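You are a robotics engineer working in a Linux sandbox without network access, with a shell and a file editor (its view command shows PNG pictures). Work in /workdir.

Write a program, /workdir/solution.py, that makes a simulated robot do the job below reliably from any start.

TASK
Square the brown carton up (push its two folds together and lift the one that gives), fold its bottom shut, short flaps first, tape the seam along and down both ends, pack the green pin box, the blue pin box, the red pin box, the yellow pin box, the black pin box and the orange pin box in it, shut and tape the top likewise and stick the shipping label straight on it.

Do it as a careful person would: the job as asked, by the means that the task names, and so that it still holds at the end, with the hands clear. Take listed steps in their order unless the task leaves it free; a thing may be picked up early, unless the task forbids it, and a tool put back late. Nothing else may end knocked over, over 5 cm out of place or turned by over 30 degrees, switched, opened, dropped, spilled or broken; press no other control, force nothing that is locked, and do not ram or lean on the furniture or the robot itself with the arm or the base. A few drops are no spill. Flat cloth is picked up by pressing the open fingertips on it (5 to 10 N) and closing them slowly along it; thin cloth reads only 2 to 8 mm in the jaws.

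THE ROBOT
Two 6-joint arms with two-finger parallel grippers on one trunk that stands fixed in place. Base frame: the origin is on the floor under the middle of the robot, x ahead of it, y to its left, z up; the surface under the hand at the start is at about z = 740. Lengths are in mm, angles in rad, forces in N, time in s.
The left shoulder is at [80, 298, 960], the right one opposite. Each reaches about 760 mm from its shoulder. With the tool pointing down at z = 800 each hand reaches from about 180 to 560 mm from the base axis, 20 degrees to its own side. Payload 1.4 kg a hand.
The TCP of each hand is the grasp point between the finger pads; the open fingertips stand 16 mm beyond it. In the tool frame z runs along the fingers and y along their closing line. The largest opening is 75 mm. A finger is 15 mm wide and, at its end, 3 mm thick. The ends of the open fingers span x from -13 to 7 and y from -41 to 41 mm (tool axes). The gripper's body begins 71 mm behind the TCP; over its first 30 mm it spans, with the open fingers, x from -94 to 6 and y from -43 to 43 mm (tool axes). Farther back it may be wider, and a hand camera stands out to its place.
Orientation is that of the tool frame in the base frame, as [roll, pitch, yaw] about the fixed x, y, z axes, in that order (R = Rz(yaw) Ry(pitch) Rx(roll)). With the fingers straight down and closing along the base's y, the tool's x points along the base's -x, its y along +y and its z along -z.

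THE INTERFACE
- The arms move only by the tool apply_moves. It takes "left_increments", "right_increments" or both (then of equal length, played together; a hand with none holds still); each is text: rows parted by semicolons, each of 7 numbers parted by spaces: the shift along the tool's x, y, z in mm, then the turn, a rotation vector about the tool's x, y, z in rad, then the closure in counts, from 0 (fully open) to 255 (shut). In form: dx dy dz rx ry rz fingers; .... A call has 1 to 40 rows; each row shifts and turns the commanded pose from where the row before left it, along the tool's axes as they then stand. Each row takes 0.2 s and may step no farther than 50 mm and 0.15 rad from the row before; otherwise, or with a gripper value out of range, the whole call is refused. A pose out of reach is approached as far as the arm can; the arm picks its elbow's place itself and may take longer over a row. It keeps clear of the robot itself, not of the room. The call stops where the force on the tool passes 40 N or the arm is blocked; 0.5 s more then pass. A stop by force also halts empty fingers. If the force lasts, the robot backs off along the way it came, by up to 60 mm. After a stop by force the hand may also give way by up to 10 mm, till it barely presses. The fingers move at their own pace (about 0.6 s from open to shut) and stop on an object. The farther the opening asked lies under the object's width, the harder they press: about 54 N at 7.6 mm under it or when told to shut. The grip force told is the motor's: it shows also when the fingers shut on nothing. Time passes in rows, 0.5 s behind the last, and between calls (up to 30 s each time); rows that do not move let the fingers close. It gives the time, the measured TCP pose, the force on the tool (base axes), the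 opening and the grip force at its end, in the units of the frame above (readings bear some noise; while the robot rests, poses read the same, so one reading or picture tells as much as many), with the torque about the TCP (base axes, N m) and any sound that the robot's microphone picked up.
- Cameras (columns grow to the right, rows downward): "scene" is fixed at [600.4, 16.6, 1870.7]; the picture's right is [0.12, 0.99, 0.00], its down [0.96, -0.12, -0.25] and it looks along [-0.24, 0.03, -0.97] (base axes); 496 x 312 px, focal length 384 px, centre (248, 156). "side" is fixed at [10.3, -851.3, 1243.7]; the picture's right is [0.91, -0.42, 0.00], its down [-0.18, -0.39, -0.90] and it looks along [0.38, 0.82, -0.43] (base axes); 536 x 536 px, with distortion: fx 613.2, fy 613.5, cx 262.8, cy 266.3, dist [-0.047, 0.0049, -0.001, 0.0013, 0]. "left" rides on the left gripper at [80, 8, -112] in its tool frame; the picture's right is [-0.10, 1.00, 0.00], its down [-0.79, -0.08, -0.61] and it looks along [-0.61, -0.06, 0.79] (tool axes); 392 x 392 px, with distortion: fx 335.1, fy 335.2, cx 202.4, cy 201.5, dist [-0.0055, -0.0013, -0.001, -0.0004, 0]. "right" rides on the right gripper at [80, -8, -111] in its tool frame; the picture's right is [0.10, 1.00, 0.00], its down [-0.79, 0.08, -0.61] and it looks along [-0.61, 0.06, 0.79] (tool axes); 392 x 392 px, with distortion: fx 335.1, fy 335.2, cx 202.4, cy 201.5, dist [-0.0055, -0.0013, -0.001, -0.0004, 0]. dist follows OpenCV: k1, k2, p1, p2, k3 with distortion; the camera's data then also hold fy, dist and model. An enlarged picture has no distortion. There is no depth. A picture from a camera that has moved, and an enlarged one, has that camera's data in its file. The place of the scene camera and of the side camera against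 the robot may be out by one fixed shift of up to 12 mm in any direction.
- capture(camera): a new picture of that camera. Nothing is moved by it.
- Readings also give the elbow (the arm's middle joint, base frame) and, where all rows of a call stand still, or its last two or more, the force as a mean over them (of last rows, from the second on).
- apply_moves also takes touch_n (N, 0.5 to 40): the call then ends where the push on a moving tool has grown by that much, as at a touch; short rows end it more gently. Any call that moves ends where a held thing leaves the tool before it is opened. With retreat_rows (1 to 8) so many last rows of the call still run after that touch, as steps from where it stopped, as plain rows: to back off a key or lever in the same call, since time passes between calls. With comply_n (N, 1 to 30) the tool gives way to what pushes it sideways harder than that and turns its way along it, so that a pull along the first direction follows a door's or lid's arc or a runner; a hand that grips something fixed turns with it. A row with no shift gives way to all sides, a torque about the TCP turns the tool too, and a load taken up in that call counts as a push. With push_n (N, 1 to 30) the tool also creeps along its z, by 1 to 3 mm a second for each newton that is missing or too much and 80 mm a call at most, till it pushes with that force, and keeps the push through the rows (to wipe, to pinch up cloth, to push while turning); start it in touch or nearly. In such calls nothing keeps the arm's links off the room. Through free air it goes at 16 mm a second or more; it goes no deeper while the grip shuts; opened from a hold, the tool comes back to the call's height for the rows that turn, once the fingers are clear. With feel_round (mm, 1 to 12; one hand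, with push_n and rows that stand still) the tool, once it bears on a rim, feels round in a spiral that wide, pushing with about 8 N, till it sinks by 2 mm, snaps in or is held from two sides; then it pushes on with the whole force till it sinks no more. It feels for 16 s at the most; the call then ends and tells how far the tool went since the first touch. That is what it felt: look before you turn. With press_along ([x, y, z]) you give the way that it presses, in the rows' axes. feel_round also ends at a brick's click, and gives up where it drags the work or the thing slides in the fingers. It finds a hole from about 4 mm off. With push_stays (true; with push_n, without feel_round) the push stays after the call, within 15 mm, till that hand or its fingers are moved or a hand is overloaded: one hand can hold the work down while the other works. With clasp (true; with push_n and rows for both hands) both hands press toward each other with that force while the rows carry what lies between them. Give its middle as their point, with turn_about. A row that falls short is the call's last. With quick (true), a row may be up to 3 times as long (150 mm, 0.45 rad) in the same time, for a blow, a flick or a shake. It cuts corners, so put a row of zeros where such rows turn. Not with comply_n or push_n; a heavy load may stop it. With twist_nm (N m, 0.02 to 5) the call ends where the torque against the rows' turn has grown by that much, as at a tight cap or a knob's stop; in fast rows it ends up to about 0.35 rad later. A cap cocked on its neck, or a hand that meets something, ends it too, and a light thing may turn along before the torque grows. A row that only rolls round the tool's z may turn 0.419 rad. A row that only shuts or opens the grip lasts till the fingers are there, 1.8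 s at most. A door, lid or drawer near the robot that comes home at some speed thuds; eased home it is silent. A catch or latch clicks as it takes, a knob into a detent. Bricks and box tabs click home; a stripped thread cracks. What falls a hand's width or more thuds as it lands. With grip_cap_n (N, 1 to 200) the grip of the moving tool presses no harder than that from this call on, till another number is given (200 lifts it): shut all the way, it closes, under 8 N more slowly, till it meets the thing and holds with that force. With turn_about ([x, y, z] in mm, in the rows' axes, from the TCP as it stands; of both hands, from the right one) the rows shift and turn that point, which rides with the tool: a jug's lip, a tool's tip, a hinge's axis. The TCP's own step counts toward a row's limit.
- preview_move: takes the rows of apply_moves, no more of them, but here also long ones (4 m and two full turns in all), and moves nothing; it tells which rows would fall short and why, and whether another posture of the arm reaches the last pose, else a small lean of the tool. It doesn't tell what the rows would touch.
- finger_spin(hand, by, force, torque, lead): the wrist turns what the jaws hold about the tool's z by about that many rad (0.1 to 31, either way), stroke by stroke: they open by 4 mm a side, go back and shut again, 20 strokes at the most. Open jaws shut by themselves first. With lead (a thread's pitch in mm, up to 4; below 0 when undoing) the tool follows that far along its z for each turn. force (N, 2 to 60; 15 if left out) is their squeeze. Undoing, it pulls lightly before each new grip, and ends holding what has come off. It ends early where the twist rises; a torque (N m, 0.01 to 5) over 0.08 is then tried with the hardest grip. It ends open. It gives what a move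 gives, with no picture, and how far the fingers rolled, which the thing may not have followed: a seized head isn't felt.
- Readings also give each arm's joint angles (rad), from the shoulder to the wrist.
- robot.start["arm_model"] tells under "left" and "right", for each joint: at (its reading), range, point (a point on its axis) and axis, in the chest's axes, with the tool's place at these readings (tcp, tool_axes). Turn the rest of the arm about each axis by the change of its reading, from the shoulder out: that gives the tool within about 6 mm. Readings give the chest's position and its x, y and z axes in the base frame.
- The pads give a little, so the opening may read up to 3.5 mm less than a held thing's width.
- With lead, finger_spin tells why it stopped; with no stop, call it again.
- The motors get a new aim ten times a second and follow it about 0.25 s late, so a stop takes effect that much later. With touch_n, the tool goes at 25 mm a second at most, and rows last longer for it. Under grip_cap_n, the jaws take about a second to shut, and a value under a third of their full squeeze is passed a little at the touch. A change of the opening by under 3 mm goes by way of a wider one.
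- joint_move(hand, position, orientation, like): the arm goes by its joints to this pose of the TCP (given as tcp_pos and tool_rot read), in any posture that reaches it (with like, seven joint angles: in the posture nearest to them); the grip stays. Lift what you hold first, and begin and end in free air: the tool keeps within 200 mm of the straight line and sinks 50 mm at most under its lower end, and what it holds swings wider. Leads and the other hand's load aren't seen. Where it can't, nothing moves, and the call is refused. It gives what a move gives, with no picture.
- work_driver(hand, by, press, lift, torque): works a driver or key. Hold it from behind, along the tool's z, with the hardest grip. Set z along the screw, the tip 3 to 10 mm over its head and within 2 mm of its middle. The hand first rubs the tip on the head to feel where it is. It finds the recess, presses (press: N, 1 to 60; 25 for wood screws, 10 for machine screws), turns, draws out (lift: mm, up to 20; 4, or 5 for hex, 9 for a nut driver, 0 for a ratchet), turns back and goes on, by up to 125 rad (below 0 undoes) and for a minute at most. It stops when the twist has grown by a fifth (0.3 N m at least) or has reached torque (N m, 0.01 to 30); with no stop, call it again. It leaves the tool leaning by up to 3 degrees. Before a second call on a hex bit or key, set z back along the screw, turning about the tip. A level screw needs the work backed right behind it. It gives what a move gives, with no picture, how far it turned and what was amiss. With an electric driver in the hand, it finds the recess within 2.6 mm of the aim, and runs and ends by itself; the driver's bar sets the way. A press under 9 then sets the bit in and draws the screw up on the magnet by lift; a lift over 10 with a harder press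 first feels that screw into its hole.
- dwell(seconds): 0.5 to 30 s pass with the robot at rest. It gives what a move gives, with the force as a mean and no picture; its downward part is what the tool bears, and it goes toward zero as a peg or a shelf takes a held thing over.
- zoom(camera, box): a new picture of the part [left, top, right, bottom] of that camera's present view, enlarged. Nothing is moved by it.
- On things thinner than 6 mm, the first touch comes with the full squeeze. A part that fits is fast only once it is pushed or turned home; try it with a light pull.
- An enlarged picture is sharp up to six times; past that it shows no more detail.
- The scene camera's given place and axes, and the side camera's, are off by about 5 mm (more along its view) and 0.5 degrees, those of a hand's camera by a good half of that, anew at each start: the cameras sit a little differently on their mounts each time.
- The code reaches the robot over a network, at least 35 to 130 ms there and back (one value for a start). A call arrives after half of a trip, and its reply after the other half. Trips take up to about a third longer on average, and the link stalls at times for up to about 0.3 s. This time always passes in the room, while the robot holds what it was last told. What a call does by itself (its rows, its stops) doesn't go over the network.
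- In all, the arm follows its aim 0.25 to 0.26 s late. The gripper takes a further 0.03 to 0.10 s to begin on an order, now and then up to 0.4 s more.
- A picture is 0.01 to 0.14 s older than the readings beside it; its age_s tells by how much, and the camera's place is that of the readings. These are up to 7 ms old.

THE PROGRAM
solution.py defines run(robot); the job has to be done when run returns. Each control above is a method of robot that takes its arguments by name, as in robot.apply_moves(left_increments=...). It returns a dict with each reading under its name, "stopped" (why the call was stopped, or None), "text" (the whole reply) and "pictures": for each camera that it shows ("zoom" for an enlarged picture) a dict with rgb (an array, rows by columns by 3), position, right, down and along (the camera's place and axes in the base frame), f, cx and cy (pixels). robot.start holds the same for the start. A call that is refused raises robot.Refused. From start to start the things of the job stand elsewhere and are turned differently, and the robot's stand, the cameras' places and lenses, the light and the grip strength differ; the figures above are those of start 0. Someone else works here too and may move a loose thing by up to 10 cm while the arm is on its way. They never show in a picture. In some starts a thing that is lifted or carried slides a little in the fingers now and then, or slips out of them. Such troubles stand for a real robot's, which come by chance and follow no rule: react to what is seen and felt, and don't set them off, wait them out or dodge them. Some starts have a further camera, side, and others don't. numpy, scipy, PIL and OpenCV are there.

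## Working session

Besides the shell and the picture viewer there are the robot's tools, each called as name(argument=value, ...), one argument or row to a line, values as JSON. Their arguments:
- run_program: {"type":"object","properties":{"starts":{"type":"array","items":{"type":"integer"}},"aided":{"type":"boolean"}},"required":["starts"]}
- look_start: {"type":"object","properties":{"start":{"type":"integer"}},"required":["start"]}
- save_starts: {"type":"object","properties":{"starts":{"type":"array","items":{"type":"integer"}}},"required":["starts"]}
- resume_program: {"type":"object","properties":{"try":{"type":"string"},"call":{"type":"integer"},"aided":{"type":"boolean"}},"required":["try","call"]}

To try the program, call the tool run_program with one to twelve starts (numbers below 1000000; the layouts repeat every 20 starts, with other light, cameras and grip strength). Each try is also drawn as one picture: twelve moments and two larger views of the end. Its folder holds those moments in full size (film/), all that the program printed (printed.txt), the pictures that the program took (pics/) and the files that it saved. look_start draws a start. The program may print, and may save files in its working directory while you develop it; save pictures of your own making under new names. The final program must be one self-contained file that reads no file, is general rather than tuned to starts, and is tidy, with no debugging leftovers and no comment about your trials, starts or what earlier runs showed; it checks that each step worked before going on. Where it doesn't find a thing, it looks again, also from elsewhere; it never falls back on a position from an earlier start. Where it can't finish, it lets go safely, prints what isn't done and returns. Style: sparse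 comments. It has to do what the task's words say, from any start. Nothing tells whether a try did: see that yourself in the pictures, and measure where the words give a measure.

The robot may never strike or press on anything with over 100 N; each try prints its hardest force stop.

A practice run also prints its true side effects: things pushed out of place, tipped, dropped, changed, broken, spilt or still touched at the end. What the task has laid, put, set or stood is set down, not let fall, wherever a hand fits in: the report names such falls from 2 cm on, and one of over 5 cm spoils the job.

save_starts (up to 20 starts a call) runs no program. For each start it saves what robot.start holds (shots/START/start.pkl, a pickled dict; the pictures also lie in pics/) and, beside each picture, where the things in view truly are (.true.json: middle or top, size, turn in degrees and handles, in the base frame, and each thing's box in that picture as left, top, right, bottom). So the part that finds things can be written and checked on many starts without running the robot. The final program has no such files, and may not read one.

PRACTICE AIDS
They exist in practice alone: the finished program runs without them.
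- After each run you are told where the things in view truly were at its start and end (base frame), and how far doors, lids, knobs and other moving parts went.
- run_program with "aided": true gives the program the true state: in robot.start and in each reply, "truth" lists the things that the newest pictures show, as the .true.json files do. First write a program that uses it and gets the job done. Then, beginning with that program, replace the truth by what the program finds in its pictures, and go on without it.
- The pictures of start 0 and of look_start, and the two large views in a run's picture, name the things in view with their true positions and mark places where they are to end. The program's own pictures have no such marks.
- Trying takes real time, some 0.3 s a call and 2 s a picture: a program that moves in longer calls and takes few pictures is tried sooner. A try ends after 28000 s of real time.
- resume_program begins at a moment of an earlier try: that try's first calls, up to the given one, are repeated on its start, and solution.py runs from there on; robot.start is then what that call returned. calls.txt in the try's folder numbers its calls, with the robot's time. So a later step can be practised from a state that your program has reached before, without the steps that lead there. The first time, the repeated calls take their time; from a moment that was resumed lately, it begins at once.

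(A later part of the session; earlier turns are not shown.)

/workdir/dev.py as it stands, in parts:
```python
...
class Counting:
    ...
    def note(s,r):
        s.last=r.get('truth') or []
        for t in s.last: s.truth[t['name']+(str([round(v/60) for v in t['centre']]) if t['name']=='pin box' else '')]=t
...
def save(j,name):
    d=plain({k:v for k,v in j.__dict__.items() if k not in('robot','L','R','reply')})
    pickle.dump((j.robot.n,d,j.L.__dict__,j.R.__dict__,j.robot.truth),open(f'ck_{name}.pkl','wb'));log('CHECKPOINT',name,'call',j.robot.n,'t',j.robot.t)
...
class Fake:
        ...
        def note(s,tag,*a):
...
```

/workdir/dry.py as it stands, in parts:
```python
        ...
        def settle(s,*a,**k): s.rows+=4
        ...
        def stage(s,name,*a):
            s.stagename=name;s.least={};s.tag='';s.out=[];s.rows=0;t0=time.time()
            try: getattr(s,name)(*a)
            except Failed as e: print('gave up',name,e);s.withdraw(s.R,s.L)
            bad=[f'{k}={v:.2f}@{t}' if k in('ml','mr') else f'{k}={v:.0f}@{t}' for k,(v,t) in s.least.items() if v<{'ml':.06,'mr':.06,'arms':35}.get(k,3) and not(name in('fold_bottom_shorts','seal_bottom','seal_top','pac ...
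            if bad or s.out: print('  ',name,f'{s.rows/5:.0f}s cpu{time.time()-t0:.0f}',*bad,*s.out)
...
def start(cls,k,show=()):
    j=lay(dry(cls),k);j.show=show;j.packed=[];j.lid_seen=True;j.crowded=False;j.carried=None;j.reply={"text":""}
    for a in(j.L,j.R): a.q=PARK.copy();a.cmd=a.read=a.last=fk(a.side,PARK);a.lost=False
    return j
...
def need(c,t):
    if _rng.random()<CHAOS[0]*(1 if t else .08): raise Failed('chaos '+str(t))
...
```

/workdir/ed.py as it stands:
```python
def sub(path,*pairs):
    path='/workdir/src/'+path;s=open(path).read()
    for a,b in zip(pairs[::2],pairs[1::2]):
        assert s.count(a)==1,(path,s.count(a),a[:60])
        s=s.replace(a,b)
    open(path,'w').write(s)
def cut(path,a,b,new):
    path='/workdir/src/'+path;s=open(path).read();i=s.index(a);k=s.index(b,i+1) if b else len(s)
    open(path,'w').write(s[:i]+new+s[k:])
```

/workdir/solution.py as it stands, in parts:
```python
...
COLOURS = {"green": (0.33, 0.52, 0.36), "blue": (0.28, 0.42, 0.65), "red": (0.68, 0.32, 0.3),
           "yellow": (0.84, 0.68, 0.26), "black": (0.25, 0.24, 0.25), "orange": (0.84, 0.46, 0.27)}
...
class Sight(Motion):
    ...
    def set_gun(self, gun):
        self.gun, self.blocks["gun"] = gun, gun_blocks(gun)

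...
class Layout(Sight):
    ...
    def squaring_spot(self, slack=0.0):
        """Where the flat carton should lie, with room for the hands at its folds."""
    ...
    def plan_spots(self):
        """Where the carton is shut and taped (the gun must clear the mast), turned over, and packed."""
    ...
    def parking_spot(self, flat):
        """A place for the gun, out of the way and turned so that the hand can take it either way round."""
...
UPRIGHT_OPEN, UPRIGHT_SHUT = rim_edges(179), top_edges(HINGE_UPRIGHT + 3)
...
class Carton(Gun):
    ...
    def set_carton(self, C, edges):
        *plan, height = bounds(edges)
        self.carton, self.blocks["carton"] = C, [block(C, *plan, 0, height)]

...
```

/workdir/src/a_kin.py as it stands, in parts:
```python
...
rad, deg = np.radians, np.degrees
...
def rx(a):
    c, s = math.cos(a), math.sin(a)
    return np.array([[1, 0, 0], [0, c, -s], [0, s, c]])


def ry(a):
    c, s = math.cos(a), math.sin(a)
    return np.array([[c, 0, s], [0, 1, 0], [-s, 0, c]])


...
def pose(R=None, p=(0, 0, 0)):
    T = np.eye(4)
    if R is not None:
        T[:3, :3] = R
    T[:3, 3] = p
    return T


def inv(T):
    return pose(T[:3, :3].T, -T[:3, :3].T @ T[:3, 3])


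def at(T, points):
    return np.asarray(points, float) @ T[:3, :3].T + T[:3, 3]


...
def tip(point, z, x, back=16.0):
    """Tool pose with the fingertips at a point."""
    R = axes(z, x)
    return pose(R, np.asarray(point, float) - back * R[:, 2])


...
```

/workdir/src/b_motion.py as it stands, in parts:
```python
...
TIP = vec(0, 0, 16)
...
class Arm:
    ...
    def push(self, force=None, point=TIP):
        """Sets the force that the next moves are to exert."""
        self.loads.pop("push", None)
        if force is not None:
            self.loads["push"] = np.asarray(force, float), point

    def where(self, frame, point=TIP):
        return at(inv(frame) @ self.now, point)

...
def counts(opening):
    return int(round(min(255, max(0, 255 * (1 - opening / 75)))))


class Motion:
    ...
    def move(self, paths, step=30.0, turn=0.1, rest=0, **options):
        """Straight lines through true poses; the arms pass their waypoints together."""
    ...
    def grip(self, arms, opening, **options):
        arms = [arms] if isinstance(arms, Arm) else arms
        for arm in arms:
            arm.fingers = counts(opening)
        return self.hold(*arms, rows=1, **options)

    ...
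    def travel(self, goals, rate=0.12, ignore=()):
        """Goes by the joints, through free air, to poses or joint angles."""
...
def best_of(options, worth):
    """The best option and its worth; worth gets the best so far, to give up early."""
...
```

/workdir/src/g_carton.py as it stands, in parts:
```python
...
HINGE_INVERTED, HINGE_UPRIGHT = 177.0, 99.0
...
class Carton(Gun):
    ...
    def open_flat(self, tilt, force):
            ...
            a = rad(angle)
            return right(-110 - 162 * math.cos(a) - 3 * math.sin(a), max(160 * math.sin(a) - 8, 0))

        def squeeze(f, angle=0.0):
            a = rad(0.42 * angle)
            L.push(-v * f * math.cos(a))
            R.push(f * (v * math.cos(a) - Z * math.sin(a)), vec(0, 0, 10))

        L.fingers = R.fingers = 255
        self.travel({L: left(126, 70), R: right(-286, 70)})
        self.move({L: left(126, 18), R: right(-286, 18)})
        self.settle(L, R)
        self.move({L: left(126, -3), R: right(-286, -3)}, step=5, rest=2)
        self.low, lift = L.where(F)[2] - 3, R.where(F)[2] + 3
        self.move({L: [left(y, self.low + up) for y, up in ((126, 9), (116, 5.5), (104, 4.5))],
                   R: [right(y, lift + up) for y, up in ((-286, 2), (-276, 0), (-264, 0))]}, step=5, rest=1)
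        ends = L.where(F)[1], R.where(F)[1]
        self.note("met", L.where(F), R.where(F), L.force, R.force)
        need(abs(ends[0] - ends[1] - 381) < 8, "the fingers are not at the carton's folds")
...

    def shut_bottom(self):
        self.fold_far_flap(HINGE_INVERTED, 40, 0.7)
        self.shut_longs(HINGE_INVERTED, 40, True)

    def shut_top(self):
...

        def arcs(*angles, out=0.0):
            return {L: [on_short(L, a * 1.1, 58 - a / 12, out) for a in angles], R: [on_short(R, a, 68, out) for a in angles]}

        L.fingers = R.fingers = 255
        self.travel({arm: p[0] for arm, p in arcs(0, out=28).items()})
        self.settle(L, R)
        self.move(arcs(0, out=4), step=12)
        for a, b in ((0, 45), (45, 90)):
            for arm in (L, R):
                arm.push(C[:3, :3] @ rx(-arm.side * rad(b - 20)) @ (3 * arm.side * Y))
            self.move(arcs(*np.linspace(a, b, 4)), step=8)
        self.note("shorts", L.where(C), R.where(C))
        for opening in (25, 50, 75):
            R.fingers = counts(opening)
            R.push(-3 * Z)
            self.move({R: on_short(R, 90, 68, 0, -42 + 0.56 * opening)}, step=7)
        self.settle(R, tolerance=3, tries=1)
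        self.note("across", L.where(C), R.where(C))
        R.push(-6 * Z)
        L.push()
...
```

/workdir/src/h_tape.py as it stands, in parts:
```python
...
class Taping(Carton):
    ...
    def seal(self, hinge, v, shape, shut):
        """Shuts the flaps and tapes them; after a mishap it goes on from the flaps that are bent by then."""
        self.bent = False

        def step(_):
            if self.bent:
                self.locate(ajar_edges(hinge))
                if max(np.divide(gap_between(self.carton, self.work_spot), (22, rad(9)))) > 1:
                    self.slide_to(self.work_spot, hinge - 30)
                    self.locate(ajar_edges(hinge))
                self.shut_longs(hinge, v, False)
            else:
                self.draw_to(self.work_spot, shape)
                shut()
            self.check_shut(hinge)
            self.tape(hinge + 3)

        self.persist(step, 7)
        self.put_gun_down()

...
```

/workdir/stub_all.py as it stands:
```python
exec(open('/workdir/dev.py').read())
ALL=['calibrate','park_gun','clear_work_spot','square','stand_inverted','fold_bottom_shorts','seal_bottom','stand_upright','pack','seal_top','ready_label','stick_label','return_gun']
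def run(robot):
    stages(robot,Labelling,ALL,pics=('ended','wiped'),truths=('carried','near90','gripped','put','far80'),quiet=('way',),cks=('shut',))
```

```bash
cd /workdir; python3 - <<'EOF'
from PIL import Image
ims=[Image.open(f'runs/061_start{k}/film.png').crop((0,600,1280,1000)) for k in (64,69,75)]
o=Image.new('RGB',(1280,1200))
for i,m in enumerate(ims): o.paste(m,(0,400*i))
o.save('tmp/m.png')
EOF
cat src/j_label.py; sed -n 1,200p src/f_gun.py
```

```text
LABEL_ACROSS, LAYING_PITCH = -34.0, 28
LABEL_BALLS = np.array([[x, 0, z, 22] for x in (-20, 20) for z in (45, 90)], float)


def label_hand(frame, y, z, pitch, swing):
    """The fingers one above the other, pitched down along the label's length and swung within its plane."""
    R = rx(-rad(pitch)) @ rz(rad(swing))
    return frame @ tip([0.7 * swing, y, z], R @ Y, -R @ X)


def peeling(label, pitch, swing):
    at_end = label_hand(label, -43, -4, pitch, swing)
    return [at_end @ pose(None, -back * Z) for back in (40, 22, 0)] + [
        label_hand(label, y, z, pitch, swing) for y, z in ((-38, 6), (-46, 20), (-52, 55), (-45, 115))]


class Labelling(Packing):
    def look_for_label(self):
        middle = self.label[:3, 3]
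        self.park(self.R)
        self.set_label(self.seek("label", find_label, middle, (160, 160), [self.scene_view(middle, 220)]))

    def label_pinch(self):
        """The pitch and swing with which the right hand best gets at the label, and how easily."""
        def worth(option, floor):
            cost = (option[0] - 45) / 50 + abs(option[1]) / 60
            return min(0.7, self.ease(self.R, peeling(self.label, *option), ("arm", "label", "feeder"), floor + cost)) - cost

        self.R.fingers = counts(30)
        return best_of(itertools.product((45, 52, 60), (0, 8, -8, 15, -15, 22)), worth)

    def take_label(self):
        """Pinches the end that juts out of the feeder and peels the label off."""
        R = self.R
        self.look_for_label()
        (pitch, swing), ease = self.label_pinch()
        self.note("clasp", pitch, swing, ease)
        poses = peeling(self.label, pitch, swing)
        self.travel({R: poses[0]})
        self.move({R: poses[1]})
        self.settle(R)
        self.move({R: poses[2]}, step=8)
        self.settle(R, tolerance=1.2)
        self.note("at end", R.where(self.label), R.force)
        self.move({R: poses[3]}, step=4)
        self.grip(R, 0)
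        self.note("pinched", R.where(self.label), R.force, R.gap)
        self.move({R: poses[4:]}, step=7)
        R.held = LABEL_BALLS
        return swing

    def on_label(self, top, v, z):
        return top @ tip([0, v, z], vec(0, -0.6, -1), Y)

    def dab(self, top, *places):
        """Presses the label on with the left fingertips; wiping would drag it."""
        L = self.L
        L.fingers = counts(40)
        if L.where(top)[2] > 20:
            self.travel({L: self.on_label(top, places[0], 50)})
            self.settle(L)
        for v in places:
            L.push()
            self.move({L: [self.on_label(top, y, z) for y, z in ((L.where(top)[1], 16), (v, 16), (v, 4))]}, step=12)
            L.push(-7 * Z)
            self.move({L: self.on_label(top, v, 2)}, rest=2)

    def lay_label(self, top, swing):
        """Lays the free end on first; the left fingers hold it down while the right ones let go."""
        R = self.R

        def right(*places):
            return [label_hand(top, y, z, LAYING_PITCH, swing) for y, z in places]

        self.travel({R: right((-20, 110))[0]})
        feeder = self.label[:3, 3]
        need(find_label(self.scene_view(feeder, 220), feeder, (100, 100)) is None, "the label stayed on its feeder")
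        self.move({R: right((-18, 80))})
        self.settle(R)
        self.move({R: right((-18, 58), (-28, 36), (-36, 18), (-40, 9))}, step=5, rest=2)
        R.held = None
        self.note("lying", R.where(top), R.force)
        self.dab(top, 42, 24, 8)
        self.note("pressed", self.L.where(top))
        self.grip(R, 10)
        self.move({R: right((-62, 10), (-90, 12), (-130, 60))}, step=6)
        self.move({R: right((-165, 115))})

    def label_on(self, top):
        score, label = fit_edges([self.scene_view(top[:3, 3], 160)], LABEL_EDGES, top, 30, spread_of(12, 1), 1.0)
        self.note("label", score, inv(top) @ label)
        return label if score > 0.42 else None

    def ready_label(self):
        self.persist(lambda _: (self.locate(UPRIGHT_SHUT), self.slide_to(self.middle_spot, 65)))
        self.look_for_label()
        parked, ease = self.gun, self.label_pinch()[1]
        self.set_gun(self.gun_home)
        in_the_way = self.label_pinch()[1] > ease + 0.15
        self.set_gun(parked)
        if in_the_way:
            self.return_gun()

    def stick_label(self):
        def place():
            self.locate(UPRIGHT_SHUT)
            return self.carton @ pose(None, [LABEL_ACROSS, 0, HINGE_UPRIGHT + 3])

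        def step(attempt):
            top = place()
            lying = self.label_on(top) if attempt else None
            if lying is None:
                self.lay_label(top, self.take_label())
                self.dab(top, -6, -20, -34, -48)
            else:
                self.dab(lying, *(np.linspace(42, -46, 6) + 2 * attempt))
            self.L.push()
            self.move({self.L: shifted(self.L.aim, 45 * Z)})
            self.note("wiped")

        self.persist(step, 4)
        del self.blocks["label"]
        top = place()
        lying = self.label_on(top)
        need(lying is not None and gap_between(top, lying)[1] < rad(6), "the label does not lie straight on the carton")

    def return_gun(self):
        if self.gun_home is not None and max(np.divide(gap_between(self.gun, self.gun_home), (42, 0.2))) > 1:
            self.move_gun(self.handy_spot(self.gun_home, (0, 10, 20, 30)))


GUN_WEIGHT, GUN_MIDDLE, HANDLE_WIDTH = 4.8, vec(-125, 45, 0), 21.5


def gun_grasp(tilt, way, back=0.0):
    """The tool in the gun's frame; way is +1 with the camera toward the nose, -1 toward the handle's end."""
    return pose(axes(ry(-rad(tilt)) @ -Z, way * X), [-188 + 2 * way - back, 33.3, -2])


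PLAIN_GRASPS = [gun_grasp(tilt, -1) for tilt in (25, 16, 35)]
SLIDING_GRASPS = [gun_grasp(tilt, -1, 18 - 1.3 * tilt) for tilt in (0, -8, -16)]


def outline(frame, x0, x1, y0, y1, z=15.0):
    """Points along the sides of an oblong, as balls."""
    corners = [(x0, y0), (x1, y0), (x1, y1), (x0, y1), (x0, y0)]
    points = np.vstack([np.linspace(a, b, 12) for a, b in zip(corners, corners[1:])])
    return placed(frame, np.c_[points, np.tile([z, 0], (len(points), 1))])


class Layout(Sight):
    """Chooses where on the table each step is done."""

    def inside_table(self, points):
        x, y, _ = at(inv(self.leaflet), points).T
        return min(x.min() + 335, y.min() + 575, 510 - y.max())

    def from_boxes(self, balls):
        return outside(balls, [b for name in COLOURS for b in self.blocks.get(name, [])] + [MAST])

    def squaring_spot(self, slack=0.0):
        """Where the flat carton should lie, with room for the hands at its folds."""
        here = self.carton

        def worth(F, _):
            fold = np.vstack([outline(F, -128, 128, 60, 112), outline(F, -20, 60, 112, 135)])
            right = at(F, -286 * Y)
            lacks = [self.from_boxes(outline(F, -128, 128, -272, 112)) - 25, self.from_boxes(fold) - 42,
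                     outside(outline(F, -128, 128, -272, 112, 5), self.blocks["leaflet"]) - 8,
                     F[0, 3] - 305, right[0] - np.interp(right[1], [-450, -300], [345, 305]), (440 - F[0, 3]) / 2,
                     self.inside_table(at(F, [[-40, -110, 0], [-40, 110, 0]])), (F[0, 3] - F[1, 3] - 275) / 3]
            far, turn = gap_between(F, here)
            return np.minimum(lacks, 0).sum() - 0.05 * far - 10 * turn - slack * (F is not here)

        return best_of([here] + [level(here[0, 3] + x, here[1, 3] + y, TABLE, yaw_of(here) * k) for k in (1, 0.5, 0)
                                 for x in range(-40, 101, 10) for y in range(-90, 21, 10)], worth)[0]

    def plan_spots(self):
        """Where the carton is shut and taped (the gun must clear the mast), turned over, and packed."""
        foot = self.leaflet[0, 3]
        x = np.clip(380, foot - 230, foot - 134)
        y, yaw = (np.interp(x, [337, 355, 380, 420], a) for a in ([-160, -145, -110, -80], [29, 33, 39, 47]))
        self.work_spot = level(x, y, TABLE, rad(yaw))
        self.taping_grasp = gun_grasp(np.interp(x, [337, 380], [8, 20]), 1)
        self.standing_spot = level(np.clip(335, foot - 243, foot - 150), -40, TABLE)
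        x = np.clip(330, foot - 220, foot - 150)
        self.middle_spot = level(x, -40, TABLE)
        across = math.sqrt(438 ** 2 - (x - 60) ** 2)
        self.packing_spot = level(x, 300 - across, TABLE, math.atan2(x - 60, across))

    def parking_spot(self, flat):
        """A place for the gun, out of the way and turned so that the hand can take it either way round."""
        things = self.things(("table", "gun")) + flat_blocks(flat)
        fold = [block(flat, -40, 70, -300, -270, 0, 200)]
        carton = [block(self.work_spot, -83, 83, -113, 113, 0, 200)]

        def worth(G, floor):
            balls = placed(G, GUN_PLAN)
            values = [(outside(balls, things) - 4) / 25, outside(balls, fold) / 25, outside(balls, carton) / 130,
                      (self.inside_table(at(G, [GUN_MIDDLE])) - 10) / 60]
            bonus = 0.1 * np.minimum(values, 1.5).sum()
            for grasps in ([self.taping_grasp], PLAIN_GRASPS):
                if min(1, *values) + bonus > floor:
                    values.append(1.3 * self.grasp_for([G], grasps, floor / 1.3 - bonus)[1])
            return min(1, *values) + bonus

        options = [level(*self.on_table(x, y), TABLE + 29, rad(yaw)) @ pose(None, -GUN_MIDDLE)
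                   for x in range(-320, 70, 20) for y in range(-560, -230, 20) for yaw in range(-135, 136, 10)]
        return best_of([G for G in options if self.R.margin(G @ self.taping_grasp) > 0.05], worth)[0]

    def handy_spot(self, G, shifts):
        """The place, these shifts from G, where the hand has most room over the gun's handle."""
        things = self.things(("table", "gun"))

        def worth(place, floor):
            cost = gap_between(G, place)[0] / 200
            room = (outside(placed(place, GUN_PLAN), things) + 2) / 15
            return min(0.8, room, self.grasp_for([place], PLAIN_GRASPS, floor + cost)[1]) - cost

        self.R.fingers = counts(50)
        return best_of([G @ pose(None, [a, b, 0]) for a in shifts for b in (0, -12, 12)], worth)[0]

    def grasp_for(self, places, grasps, floor=-math.inf):
        return best_of(grasps, lambda H, best: self.ease(self.R, [shifted(G @ H, h * Z) for G in places for h in (0, 80)],
                                                         ("arm", "gun", "table"), max(best, floor)))


class Gun(Layout):
    def look_for_gun(self):
        middle = at(self.gun, [-140, 45, 0])
        self.park(self.R)
        self.set_gun(self.seek("tape gun", find_gun, middle, (230, 230), [self.scene_view(middle, 280)]))

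    def grip_gun(self, grasps, bound_for=()):
        R = self.R
        looked_twice = False
        for _ in range(4):
            H, ease = self.grasp_for([self.gun, *bound_for], grasps)
            T, middle = self.gun @ H, at(self.gun, [-140, 45, 0])
            R.fingers = counts(50)
            self.travel({R: shifted(T, 80 * Z)})
            self.move({R: shifted(T, 50 * Z)})
            self.settle(R)
            view, before = self.scene_view(middle, 280), self.gun
            self.note("above", ease, gun_stays(view, before), view)
            if gun_stays(view, before) or looked_twice:
                break
            self.look_for_gun()
            looked_twice = gap_between(before, self.gun)[0] < 8
        if self.gun_home is None:
            self.gun_home = self.gun
        need(not self.move({R: T}, step=15, touch_n=18), "the hand met something over the tape gun")
        self.settle(R, tries=2)
        self.grip(R, 0, grip_cap_n=200)
        need(self.holds(R, HANDLE_WIDTH), "the tape gun's handle was missed")
        return H

    def slide_gun(self):
        """Shifts the gun away from the robot, whose own body is in the hand's way."""
        R = self.R
        H = self.grip_gun(SLIDING_GRASPS)
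        G = self.handy_spot(self.gun, (25, 35, 45, 55))
        R.push(2 * G[:3, 0])
        self.move({R: G @ H}, step=8, rest=2)
        R.push()
        self.let_go_gun(G, H)

    def take_gun(self, grasps, bound_for=()):
        R = self.R
        self.look_for_gun()
        R.fingers = counts(50)
        if grasps is PLAIN_GRASPS and self.grasp_for([self.gun], grasps)[1] < min(
                0.4, self.grasp_for([self.gun], SLIDING_GRASPS)[1]):
            self.slide_gun()
            self.look_for_gun()
        H = self.grasp = self.grip_gun(grasps, bound_for)
        R.held, R.loads["weight"] = placed(inv(H), GUN_BALLS), (GUN_WEIGHT * Z, at(inv(H), GUN_MIDDLE))
        del self.blocks["gun"]
        self.move({R: shifted(self.gun @ H, 70 * Z)}, step=15)
        need(self.holds(R, HANDLE_WIDTH), "the tape gun slipped from the fingers")

    def lay_gun(self, G):
        R, T = self.R, G @ self.grasp
        self.travel({R: shifted(T, 70 * Z)})
        self.move({R: shifted(T, 25 * Z)})
        self.settle(R)
        self.move({R: T}, step=8)
        R.loads, R.held = {}, None
        self.let_go_gun(G, self.grasp)

    def let_go_gun(self, G, H):
        self.move({self.R: G @ H}, rest=2)
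        self.set_gun(G)
        self.grip(self.R, 50)
        self.move({self.R: shifted(G @ H, 80 * Z)})

    def put_gun_down(self):
        """Lays the gun on its spot if it is still in the hand."""
        R = self.R
        for _ in range(3):
            if "gun" not in self.blocks and self.holds(R, HANDLE_WIDTH):
                succeeds(self.lay_gun, self.gun_spot)
        if "gun" not in self.blocks:
            self.set_gun(level(*at(R.now @ inv(self.grasp), GUN_MIDDLE)[:2], TABLE + 29) @ pose(None, -GUN_MIDDLE))
            super().withdraw(R)

    def withdraw(self, *arms):
        R = self.R
        if R in arms and "gun" not in self.blocks:
            R.push()
            self.rise(R, 50)
            self.put_gun_down()
        super().withdraw(*arms)

    def move_gun(self, G):
        def step(_):
            self.take_gun(PLAIN_GRASPS, [G])
            self.lay_gun(G)
            self.look_for_gun()
            far, turn = gap_between(self.gun @ pose(None, GUN_MIDDLE), G @ pose(None, GUN_MIDDLE))
            self.note("gun", far, deg(turn))
            need(far < 20 and turn < 0.2, "the tape gun does not lie where it should")

        self.persist(step, 4)

    def park_gun(self):
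        self.plan_spots()
        self.gun_spot = self.parking_spot(self.squaring_spot(6))
        self.move_gun(self.gun_spot)
```

View /workdir/tmp/m.png

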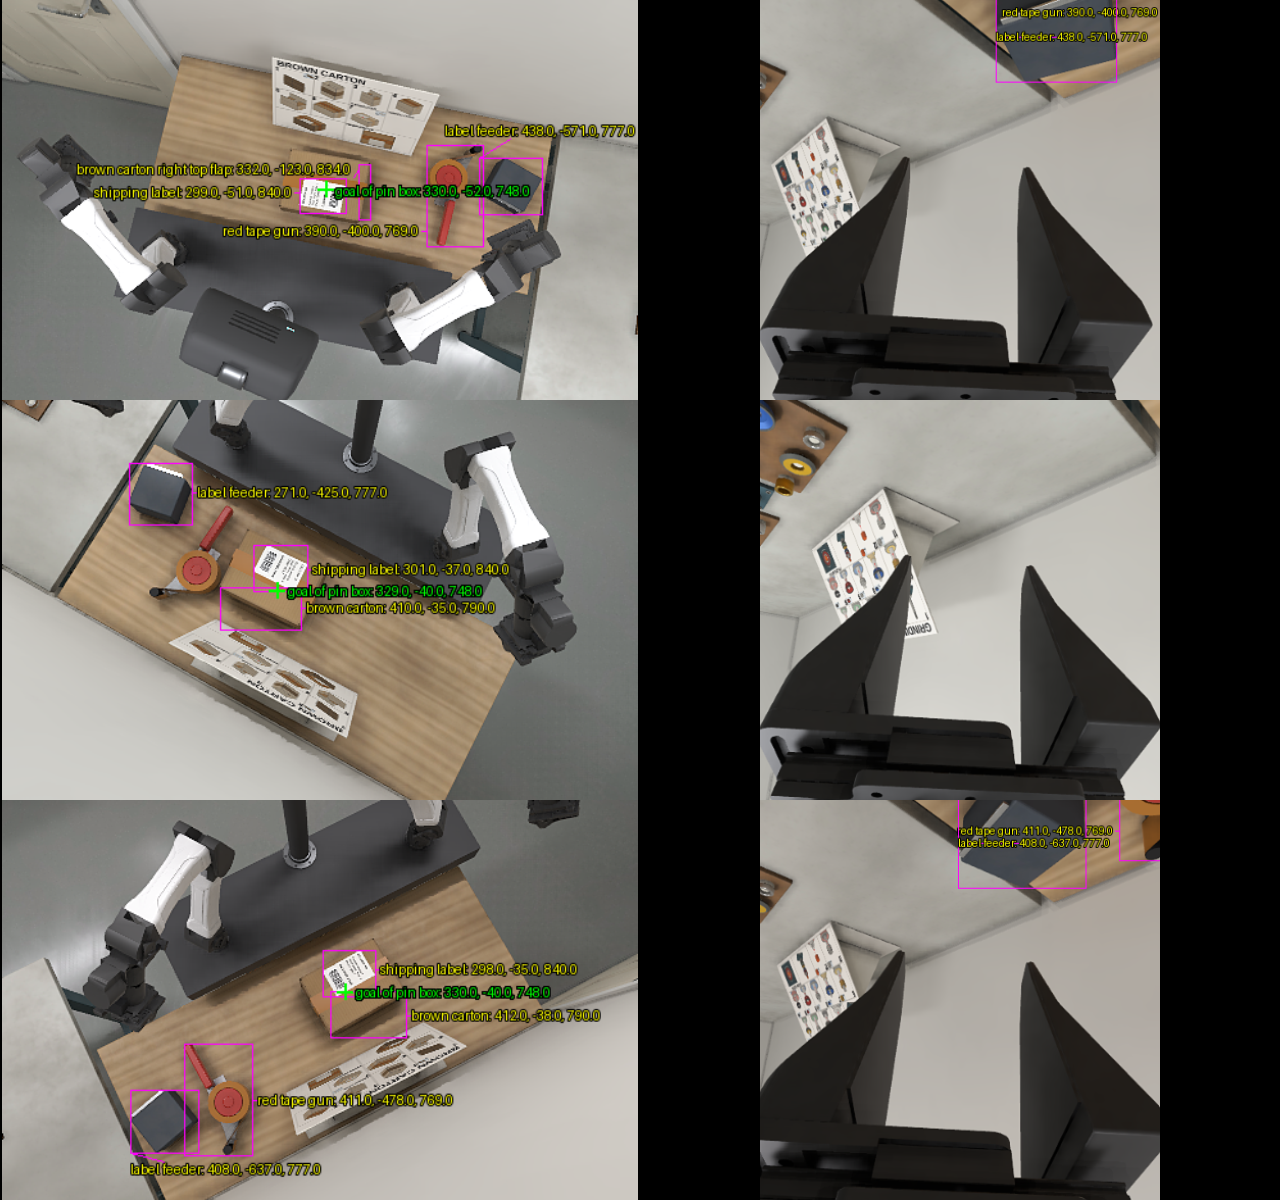

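```bash
cd /workdir; cat > tmp/e.py <<'EOF'
from ed import *
sub('g_carton.py','''    def shut_bottom(self):
        self.fold_far_flap''','''    def splay(self, hinge):
        """Bends both long flaps a little outward: one that leans in bars the short flaps' way."""
        L = self.L

        def pinching(side, option, angle, up=0.0):
            flap = self.carton @ pose(ry(side * rad(angle)), [81.5 * side, option[0], hinge])
            return flap @ tip([0, 0, 58 + up], rx(-rad(option[1])) @ -Z, Y)

        for side in (-1, 1):
            L.fingers = counts(44)
            option, ease = best_of(itertools.product((0, 40, 70), (35, 20, 50)), lambda o, floor: self.ease(
                L, [pinching(side, o, *place) for place in ((-4, 42), (-4,), (14,))], ("arm", "carton"), floor))
            self.note("clasp", option, ease)
            self.travel({L: pinching(side, option, -4, 42)})
            self.settle(L)
            self.move({L: pinching(side, option, -4)}, step=15)
            self.grip(L, 0)
            self.move({L: pinching(side, option, 14)}, turn=0.06, rest=2)
            self.move({L: pinching(side, option, 3)}, turn=0.06)
            self.grip(L, 44)
            self.move({L: pinching(side, option, 0, 60)})
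            self.note("splayed")

    def shut_bottom(self):
        self.fold_far_flap''',
'''        L.fingers = R.fingers = 255
        self.travel({arm: p[0] for arm, p in arcs(0, out=28).items()})
''','''        if self.barred:
            self.splay(HINGE_UPRIGHT)
        L.fingers = R.fingers = 255
        self.travel({arm: p[0] for arm, p in arcs(0, out=28).items()})
''','''        for a, b in ((0, 45), (45, 90)):
            for arm in (L, R):
                arm.push(C[:3, :3] @ rx(-arm.side * rad(b - 20)) @ (3 * arm.side * Y))
            self.move(arcs(*np.linspace(a, b, 4)), step=8)
''','''        for a, b in ((0, 28), (28, 55), (55, 90)):
            for arm in (L, R):
                arm.push(C[:3, :3] @ rx(-arm.side * rad(b - 15)) @ (3 * arm.side * Y))
            self.move(arcs(*np.linspace(a, b, 3)), step=8)
            lag = (L.where(C) - R.where(C) - at(inv(C) @ L.aim, TIP) + at(inv(C) @ R.aim, TIP))[1]
            self.note("lag", b, lag)
            self.barred = lag > 32
            need(not self.barred, "the short flaps do not fold in")
''')
sub('h_tape.py','self.bent = False','self.bent = self.barred = False')
EOF
python3 tmp/e.py; sed -n 120,175p dev.py; cat errs.sh; cat all20.sh
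```

```text
                extra=brief(T)+' '+' '.join(f"box{[int(v) for v in t['centre']]}t{t['tilt']}" for t in s.robot.last if t['name']=='pin box')
            elif tag in pics or ('*' in pics and tag not in quiet):
                c=s.focus if getattr(s,'focus',None) is not None else (at(s.carton,[0,0,110]),260)
                T=shot(s,tag,*c);extra=brief(T)
            elif tag in truths: extra=brief(s.robot.capture(camera='scene').get('truth'))
            elif tag=='flat': extra=brief([t for t in s.robot.last if 'now' not in t])
            if tag in cks: save(s,tag+str(s.robot.n))
            if tag not in quiet: log(f'{s.robot.t:.0f}s #{s.robot.n}',tag,*map(fmt,a),extra)
    return Dev
def stages(robot,cls,names,ck=None,**k):
    """runs stages; ck: 'NNN_start*/ck_x' of this start"""
    D=devcls(cls,**k)
    j=load(D,robot,ck) if ck else fresh(robot,D)
    try:
        for n in names:
            n,*a=n if isinstance(n,tuple) else (n,)
            if callable(n): n(j,*a);n=n.__name__
            else: getattr(j,n)(*a)
            save(j,n+''.join(map(str,a)))
    except Failed as e: log('GAVE UP in',n,e);j.note('failed','end')
    except Exception: log(traceback.format_exc()[-900:])
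    return j
#!/bin/bash
# errs.sh RUN [width]
for d in /workdir/runs/$1_start*; do echo "== ${d##*start} $(grep CHECKPOINT $d/log.txt | tail -1 | cut -d' ' -f2-)"; grep -E "GAVE|failed|STOP|SOUND|TEXT|Error" $d/log.txt | grep -v -E "held thing left|SOUND.*snap" | sed 's/ box\[.*//; s/ C\[.*//; s/ gun\[.*//; s/hand out of reach, approached as far as the arm can//' | cut -c1-${2:-150}; done
#!/bin/bash
# all20.sh MODES [layouts]
cd /workdir; m=$1; shift; L=(${@:-0 1 2 3 4 5 6 7 8 9 10 11 12 13 14 15 16 17 18 19}); A=(); B=()
for i in ${!L[@]}; do if ((i%2)); then B+=(${L[$i]}); else A+=(${L[$i]}); fi; done
export OMP_NUM_THREADS=1 OPENBLAS_NUM_THREADS=1
python3 t_d.py $m ${A[@]} > tmp/o1 2>&1 & python3 t_d.py $m ${B[@]} > tmp/o2 2>&1; wait; cat tmp/o1 tmp/o2
```

```bash
cd /workdir; cat t_tum.py; cat t_d.py
```

```text
# dry run of the quarter turns
exec(open('dry.py').read())
rng=np.random.default_rng(int(sys.argv[1]))
for k in map(int,sys.argv[2:]):
    j=start(Labelling,k,('clasp',));j.plan_spots();j.set_carton(j.packing_spot,UPRIGHT_OPEN);j.lid_seen=False
    for h in (75,44):
        while True:
            b=level(rng.uniform(230,450),rng.uniform(80,400),TABLE+h,rng.uniform(-3,3))
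            if outside(placed(b,box_balls(b)),j.things(('table','green')))>5: break
        j.set_box('green',b);print(k,fmt(b))
        def lfb(n,c=0):
            B=j.boxes[n]
            if abs(B[2,3]-TABLE-75)<1 and getattr(j,'was',0)==44: j.set_box(n,B@level(0,0,0,math.pi/2))
            j.was=round(B[2,3]-TABLE);j.park(j.L)
        j.was=0;j.look_for_box=lfb
        j.stage('ready_box','green',[box_grasp(*FAR[0])],True);j.set_carton(j.packing_spot,UPRIGHT_OPEN)
exec(open('dry.py').read())
for k in map(int,sys.argv[2:]):
    j=start(Labelling,k,('clasp',) if 'v' in sys.argv[1] else ());j.gun_home=j.gun;j.plan_spots();print(k,j.leaflet[:2,3],fmt(j.work_spot));m=sys.argv[1];CHAOS[0]=.09*('x' in m)
    j.gun_spot=j.parking_spot(j.squaring_spot(6));j.stage('move_gun',j.gun_spot);j.carton=j.squaring_spot();j.stage('clear_work_spot')
    if 'q' in m: j.stage('square');j.stage('stand_inverted');j.stage('fold_bottom_shorts')
    if 'b' in m: j.set_carton(j.standing_spot,CREASED);j.stage('seal_bottom')
    if 'u' in m: j.carton=j.work_spot;j.stage('stand_upright')
    if 'p' in m: j.carton=j.middle_spot;j.stage('pack')
    if 't' in m: j.set_carton(j.packing_spot,UPRIGHT_OPEN);j.stage('seal_top')
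    if 'l' in m: j.carton=j.work_spot;j.look_for_label=lambda:j.park(j.R);j.stage('ready_label');j.stage('stick_label');j.stage('return_gun')
```

```bash
cd /workdir; cat > tmp/sp.py <<'EOF'
exec(open('dry.py').read())
for k in (2,13,17,0):
    j=start(Labelling,k,('clasp',));j.gun_home=j.gun;j.plan_spots();j.set_gun(j.parking_spot(j.squaring_spot(6)))
    for n in COLOURS: j.blocks.pop(n,None)
    j.set_carton(j.work_spot,UPRIGHT_OPEN);print(k);j.stage('splay',HINGE_UPRIGHT);j.barred=False;j.stage('shut_top')
EOF
python3 tmp/sp.py; cp stub_all.py solution.py
```

```text
2
   splay 25s cpu0 clasp((0,35),1.0) clasp((0,35),1.0)
   shut_top 48s cpu1 arms=-15@shut_top:618/24,27 l:carton=-38@shut_top:609 r:carton=-32@shut_top:618 clasp((47,0.7,-45),(0.87))
13
   splay 24s cpu0 clasp((0,35),1.0) clasp((0,35),1.0)
   shut_top 49s cpu1 arms=-15@shut_top:618/24,27 l:carton=-39@shut_longs:673 r:carton=-41@shut_longs:673 clasp((55,0.7,0),(1.0))
17
   splay 24s cpu0 clasp((0,35),1.0) clasp((0,35),1.0)
   shut_top 49s cpu1 arms=-15@shut_top:618/24,27 l:carton=-39@shut_longs:673 r:carton=-41@shut_longs:673 clasp((55,0.7,0),(1.0))
0
   splay 24s cpu0 clasp((0,35),1.0) clasp((0,35),1.0)
   shut_top 49s cpu1 arms=-15@shut_top:618/24,27 l:carton=-39@shut_longs:673 r:carton=-41@shut_longs:673 clasp((55,0.7,0),(1.0))
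```

run_program(
  starts=[73,53,55,56,59,44,60,61,62,63,65,67],
  aided=true,
)

```text
start 73: the program ran to its end; ended at 971 s after 524 calls; force stops 0; side effects: pk carton back bottom is still touched; pk carton is still touched; pk carton front bottom is still touched; picture: runs/062_start73/film.png
truly, at the start (base frame, mm): brown carton middle [358.0, 127.0, 742.0], turned -81.0 degrees; pin box middle [258.0, 306.0, 755.0], turned -110.0 degrees; brown carton inside top [317.0, 121.0, 823.0], turned -81.0 degrees; pin box middle [275.0, 438.0, 755.0], turned -63.0 degrees; pin box middle [352.0, 324.0, 755.0], turned -133.0 degrees; pin box middle [429.0, 436.0, 755.0], turned 61.0 degrees; pin box middle [471.0, 329.0, 755.0], turned -12.0 degrees; pin box middle [538.0, 463.0, 755.0], turned -144.0 degrees; shipping label middle [481.0, -416.0, 815.0], turned -112.0 degrees; brown carton back bottom flap middle [295.0, -45.0, 751.0], turned to 0.0 degrees (shut 90.0, open 0.0); brown carton back wall middle [383.0, -31.0, 751.0], turned to 178.0 degrees (shut 90.0, open 0.0); brown carton front bottom flap middle [270.0, 113.0, 742.0], turned to 0.0 degrees (shut 90.0, open 0.0); brown carton left bottom flap middle [270.0, 144.0, 748.0], turned to 0.0 degrees (shut 90.0, open 0.0); brown carton left wall middle [354.0, 157.0, 748.0], turned to 2.0 degrees (shut 90.0, open 0.0); brown carton back top flap middle [471.0, -17.0, 751.0], turned to 0.0 degrees (shut 90.0, open 0.0); brown carton front top flap middle [446.0, 141.0, 742.0], turned to 0.0 degrees (shut 90.0, open 0.0)
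truly, at the end (base frame, mm): brown carton middle [346.0, -144.0, 868.0], turned -50.0 degrees; pin box middle [258.0, 306.0, 755.0], turned -110.0 degrees; brown carton inside top [409.0, -91.0, 910.0], turned -50.0 degrees; pin box middle [275.0, 438.0, 755.0], turned -63.0 degrees; pin box middle [352.0, 324.0, 755.0], turned -133.0 degrees; pin box middle [429.0, 436.0, 755.0], turned 61.0 degrees; pin box middle [471.0, 329.0, 755.0], turned -12.0 degrees; pin box middle [538.0, 463.0, 755.0], turned -144.0 degrees; shipping label middle [481.0, -416.0, 815.0], turned -112.0 degrees; brown carton left bottom flap middle [364.0, -40.0, 908.0], turned to 95.3 degrees (shut 90.0, open 0.0); brown carton front bottom flap middle [378.0, -118.0, 916.0], turned to 89.7 degrees (shut 90.0, open 0.0); brown carton back bottom flap middle [445.0, -70.0, 920.0], turned to 83.9 degrees (shut 90.0, open 0.0); red tape gun middle [327.0, -322.0, 769.0], turned -92.0 degrees; brown carton left wall middle [339.0, -8.0, 867.0], turned to 87.6 degrees (shut 90.0, open 0.0); brown carton back wall middle [476.0, -44.0, 867.0], turned to 92.4 degrees (shut 90.0, open 0.0); brown carton right bottom flap middle [458.0, -147.0, 908.0], turned to 94.7 degrees (shut 90.0, open 0.0)
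truly, parts that move: brown carton back bottom flap turns from 90 (shut) to 0 (open) degrees: 0 at the start, -15.3 to 90.7 on the way, 83.9 at the end; brown carton back wall turns from 90 (shut) to 0 (open) degrees: 178 at the start, 45 to 178 on the way, 92.4 at the end; brown carton front bottom flap turns from 90 (shut) to 0 (open) degrees: 0 at the start, -9.3 to 90.7 on the way, 89.7 at the end; brown carton left bottom flap turns from 90 (shut) to 0 (open) degrees: 0 at the start, 0 to 171.5 on the way, 95.3 at the end; brown carton left wall turns from 90 (shut) to 0 (open) degrees: 2 at the start, 2 to 135 on the way, 87.6 at the end; brown carton back top flap turns from 90 (shut) to 0 (open) degrees: 0 at the start, 0 to 7.5 on the way, 7.3 at the end; brown carton front top flap turns from 90 (shut) to 0 (open) degrees: 0 at the start, -16.1 to 3.3 on the way, -7.4 at the end; brown carton left top flap turns from 90 (shut) to 0 (open) degrees: 0 at the start, -0.2 to 1.4 on the way, 0.7 at the end

start 53: the program ran to its end; ended at 893 s after 465 calls; force stops 2, the hardest at 43 N; side effects: pk carton back bottom is still touched; pk carton is still touched; pk carton front bottom is still touched; picture: runs/062_start53/film.png
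truly, at the start (base frame, mm): brown carton middle [358.0, 127.0, 742.0], turned -81.0 degrees; pin box middle [258.0, 306.0, 755.0], turned -110.0 degrees; brown carton inside top [317.0, 121.0, 823.0], turned -81.0 degrees; pin box middle [275.0, 438.0, 755.0], turned -63.0 degrees; pin box middle [352.0, 324.0, 755.0], turned -133.0 degrees; pin box middle [429.0, 436.0, 755.0], turned 61.0 degrees; pin box middle [471.0, 329.0, 755.0], turned -12.0 degrees; pin box middle [538.0, 463.0, 755.0], turned -144.0 degrees; shipping label middle [481.0, -416.0, 815.0], turned -112.0 degrees; brown carton back bottom flap middle [295.0, -45.0, 751.0], turned to 0.0 degrees (shut 90.0, open 0.0); brown carton front bottom flap middle [270.0, 113.0, 742.0], turned to 0.0 degrees (shut 90.0, open 0.0); brown carton left bottom flap middle [270.0, 144.0, 748.0], turned to 0.0 degrees (shut 90.0, open 0.0); brown carton back wall middle [383.0, -31.0, 751.0], turned to 178.0 degrees (shut 90.0, open 0.0); brown carton left wall middle [354.0, 157.0, 748.0], turned to 2.0 degrees (shut 90.0, open 0.0); brown carton back top flap middle [471.0, -17.0, 751.0], turned to 0.0 degrees (shut 90.0, open 0.0); brown carton front top flap middle [446.0, 141.0, 742.0], turned to 0.0 degrees (shut 90.0, open 0.0)
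truly, at the end (base frame, mm): brown carton middle [345.0, -140.0, 868.0], turned -51.0 degrees; pin box middle [258.0, 306.0, 755.0], turned -110.0 degrees; brown carton inside top [409.0, -88.0, 910.0], turned -51.0 degrees; pin box middle [275.0, 438.0, 755.0], turned -63.0 degrees; pin box middle [352.0, 324.0, 755.0], turned -133.0 degrees; pin box middle [429.0, 436.0, 755.0], turned 61.0 degrees; pin box middle [471.0, 329.0, 755.0], turned -12.0 degrees; pin box middle [538.0, 463.0, 755.0], turned -144.0 degrees; shipping label middle [481.0, -416.0, 815.0], turned -112.0 degrees; brown carton left bottom flap middle [365.0, -36.0, 908.0], turned to 96.1 degrees (shut 90.0, open 0.0); brown carton front bottom flap middle [377.0, -114.0, 917.0], turned to 88.9 degrees (shut 90.0, open 0.0); brown carton back bottom flap middle [445.0, -68.0, 920.0], turned to 83.8 degrees (shut 90.0, open 0.0); red tape gun middle [360.0, -319.0, 769.0], turned -80.0 degrees; brown carton left wall middle [341.0, -4.0, 868.0], turned to 87.6 degrees (shut 90.0, open 0.0); brown carton back wall middle [476.0, -42.0, 867.0], turned to 92.4 degrees (shut 90.0, open 0.0); brown carton right bottom flap middle [457.0, -146.0, 907.0], turned to 96.7 degrees (shut 90.0, open 0.0)
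truly, parts that move: brown carton back bottom flap turns from 90 (shut) to 0 (open) degrees: 0 at the start, -12 to 90.8 on the way, 83.8 at the end; brown carton front bottom flap turns from 90 (shut) to 0 (open) degrees: 0 at the start, -9.1 to 90.6 on the way, 88.9 at the end; brown carton left bottom flap turns from 90 (shut) to 0 (open) degrees: 0 at the start, 0 to 172 on the way, 96.1 at the end; brown carton back wall turns from 90 (shut) to 0 (open) degrees: 178 at the start, 45 to 178 on the way, 92.4 at the end; brown carton left wall turns from 90 (shut) to 0 (open) degrees: 2 at the start, 2 to 135 on the way, 87.6 at the end; brown carton back top flap turns from 90 (shut) to 0 (open) degrees: 0 at the start, 0 to 7.4 on the way, 7.4 at the end; brown carton front top flap turns from 90 (shut) to 0 (open) degrees: 0 at the start, -15.9 to 3 on the way, -6.8 at the end; brown carton left top flap turns from 90 (shut) to 0 (open) degrees: 0 at the start, -0.1 to 1.2 on the way, 0.8 at the end

start 55: the program ran to its end; ended at 1216 s after 747 calls; force stops 1, the hardest at 40 N; side effects: none; picture: runs/062_start55/film.png
truly, at the start (base frame, mm): brown carton middle [321.0, -110.0, 742.0], turned -84.0 degrees; pin box middle [270.0, 356.0, 755.0], turned -1.0 degrees; brown carton inside top [279.0, -114.0, 823.0], turned -84.0 degrees; pin box middle [215.0, 266.0, 755.0], turned 0.0 degrees; pin box middle [366.0, 126.0, 755.0], turned -8.0 degrees; pin box middle [257.0, 178.0, 755.0], turned -174.0 degrees; pin box middle [545.0, 170.0, 755.0], turned 96.0 degrees; pin box middle [399.0, 295.0, 755.0], turned 83.0 degrees; shipping label middle [383.0, -643.0, 815.0], turned -77.0 degrees; brown carton left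 wall middle [318.0, -80.0, 748.0], turned to 2.0 degrees (shut 90.0, open 0.0); brown carton left bottom flap middle [233.0, -89.0, 748.0], turned to 0.0 degrees (shut 90.0, open 0.0); brown carton left top flap middle [402.0, -70.0, 748.0], turned to 0.0 degrees (shut 90.0, open 0.0); brown carton front bottom flap middle [233.0, -119.0, 742.0], turned to 0.0 degrees (shut 90.0, open 0.0); brown carton front top flap middle [409.0, -100.0, 742.0], turned to 0.0 degrees (shut 90.0, open 0.0); carton leaflet middle [564.0, -116.0, 885.0], turned -91.0 degrees; brown carton back wall middle [339.0, -268.0, 751.0], turned to 178.0 degrees (shut 90.0, open 0.0)
truly, at the end (base frame, mm): brown carton middle [416.0, -35.0, 790.0], turned -89.0 degrees; pin box middle [369.0, -104.0, 762.0], turned -88.0 degrees; brown carton inside top [335.0, -37.0, 748.0], turned -89.0 degrees; pin box middle [367.0, -19.0, 761.0], turned -88.0 degrees; pin box middle [305.0, -107.0, 762.0], turned -90.0 degrees; pin box middle [367.0, -52.0, 792.0], turned 92.0 degrees; pin box middle [303.0, -52.0, 792.0], turned 93.0 degrees; shipping label middle [303.0, -44.0, 840.0], turned 0.0 degrees; red tape gun middle [411.0, -476.0, 769.0], turned 2.0 degrees; label feeder middle [408.0, -637.0, 777.0], turned -77.0 degrees
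truly, parts that move: brown carton left wall turns from 90 (shut) to 0 (open) degrees: 2 at the start, 2 to 101.4 on the way, 87.6 at the end; brown carton left bottom flap turns from 90 (shut) to 0 (open) degrees: 0 at the start, 0 to 170.7 on the way, 89.7 at the end; brown carton left top flap turns from 90 (shut) to 0 (open) degrees: 0 at the start, -1.5 to 90.6 on the way, 89.7 at the end; brown carton front bottom flap turns from 90 (shut) to 0 (open) degrees: 0 at the start, -4.5 to 90.4 on the way, 90 at the end; brown carton front top flap turns from 90 (shut) to 0 (open) degrees: 0 at the start, -6.8 to 90.3 on the way, 90 at the end; brown carton back wall turns from 90 (shut) to 0 (open) degrees: 178 at the start, 45 to 178 on the way, 92.4 at the end; brown carton right bottom flap turns from 90 (shut) to 0 (open) degrees: -0 at the start, -0 to 168.7 on the way, 89.7 at the end; brown carton back bottom flap turns from 90 (shut) to 0 (open) degrees: 0 at the start, -28.4 to 90.4 on the way, 90 at the end

start 56: the program ran to its end; ended at 1127 s after 658 calls; force stops 0; side effects: none; picture: runs/062_start56/film.png
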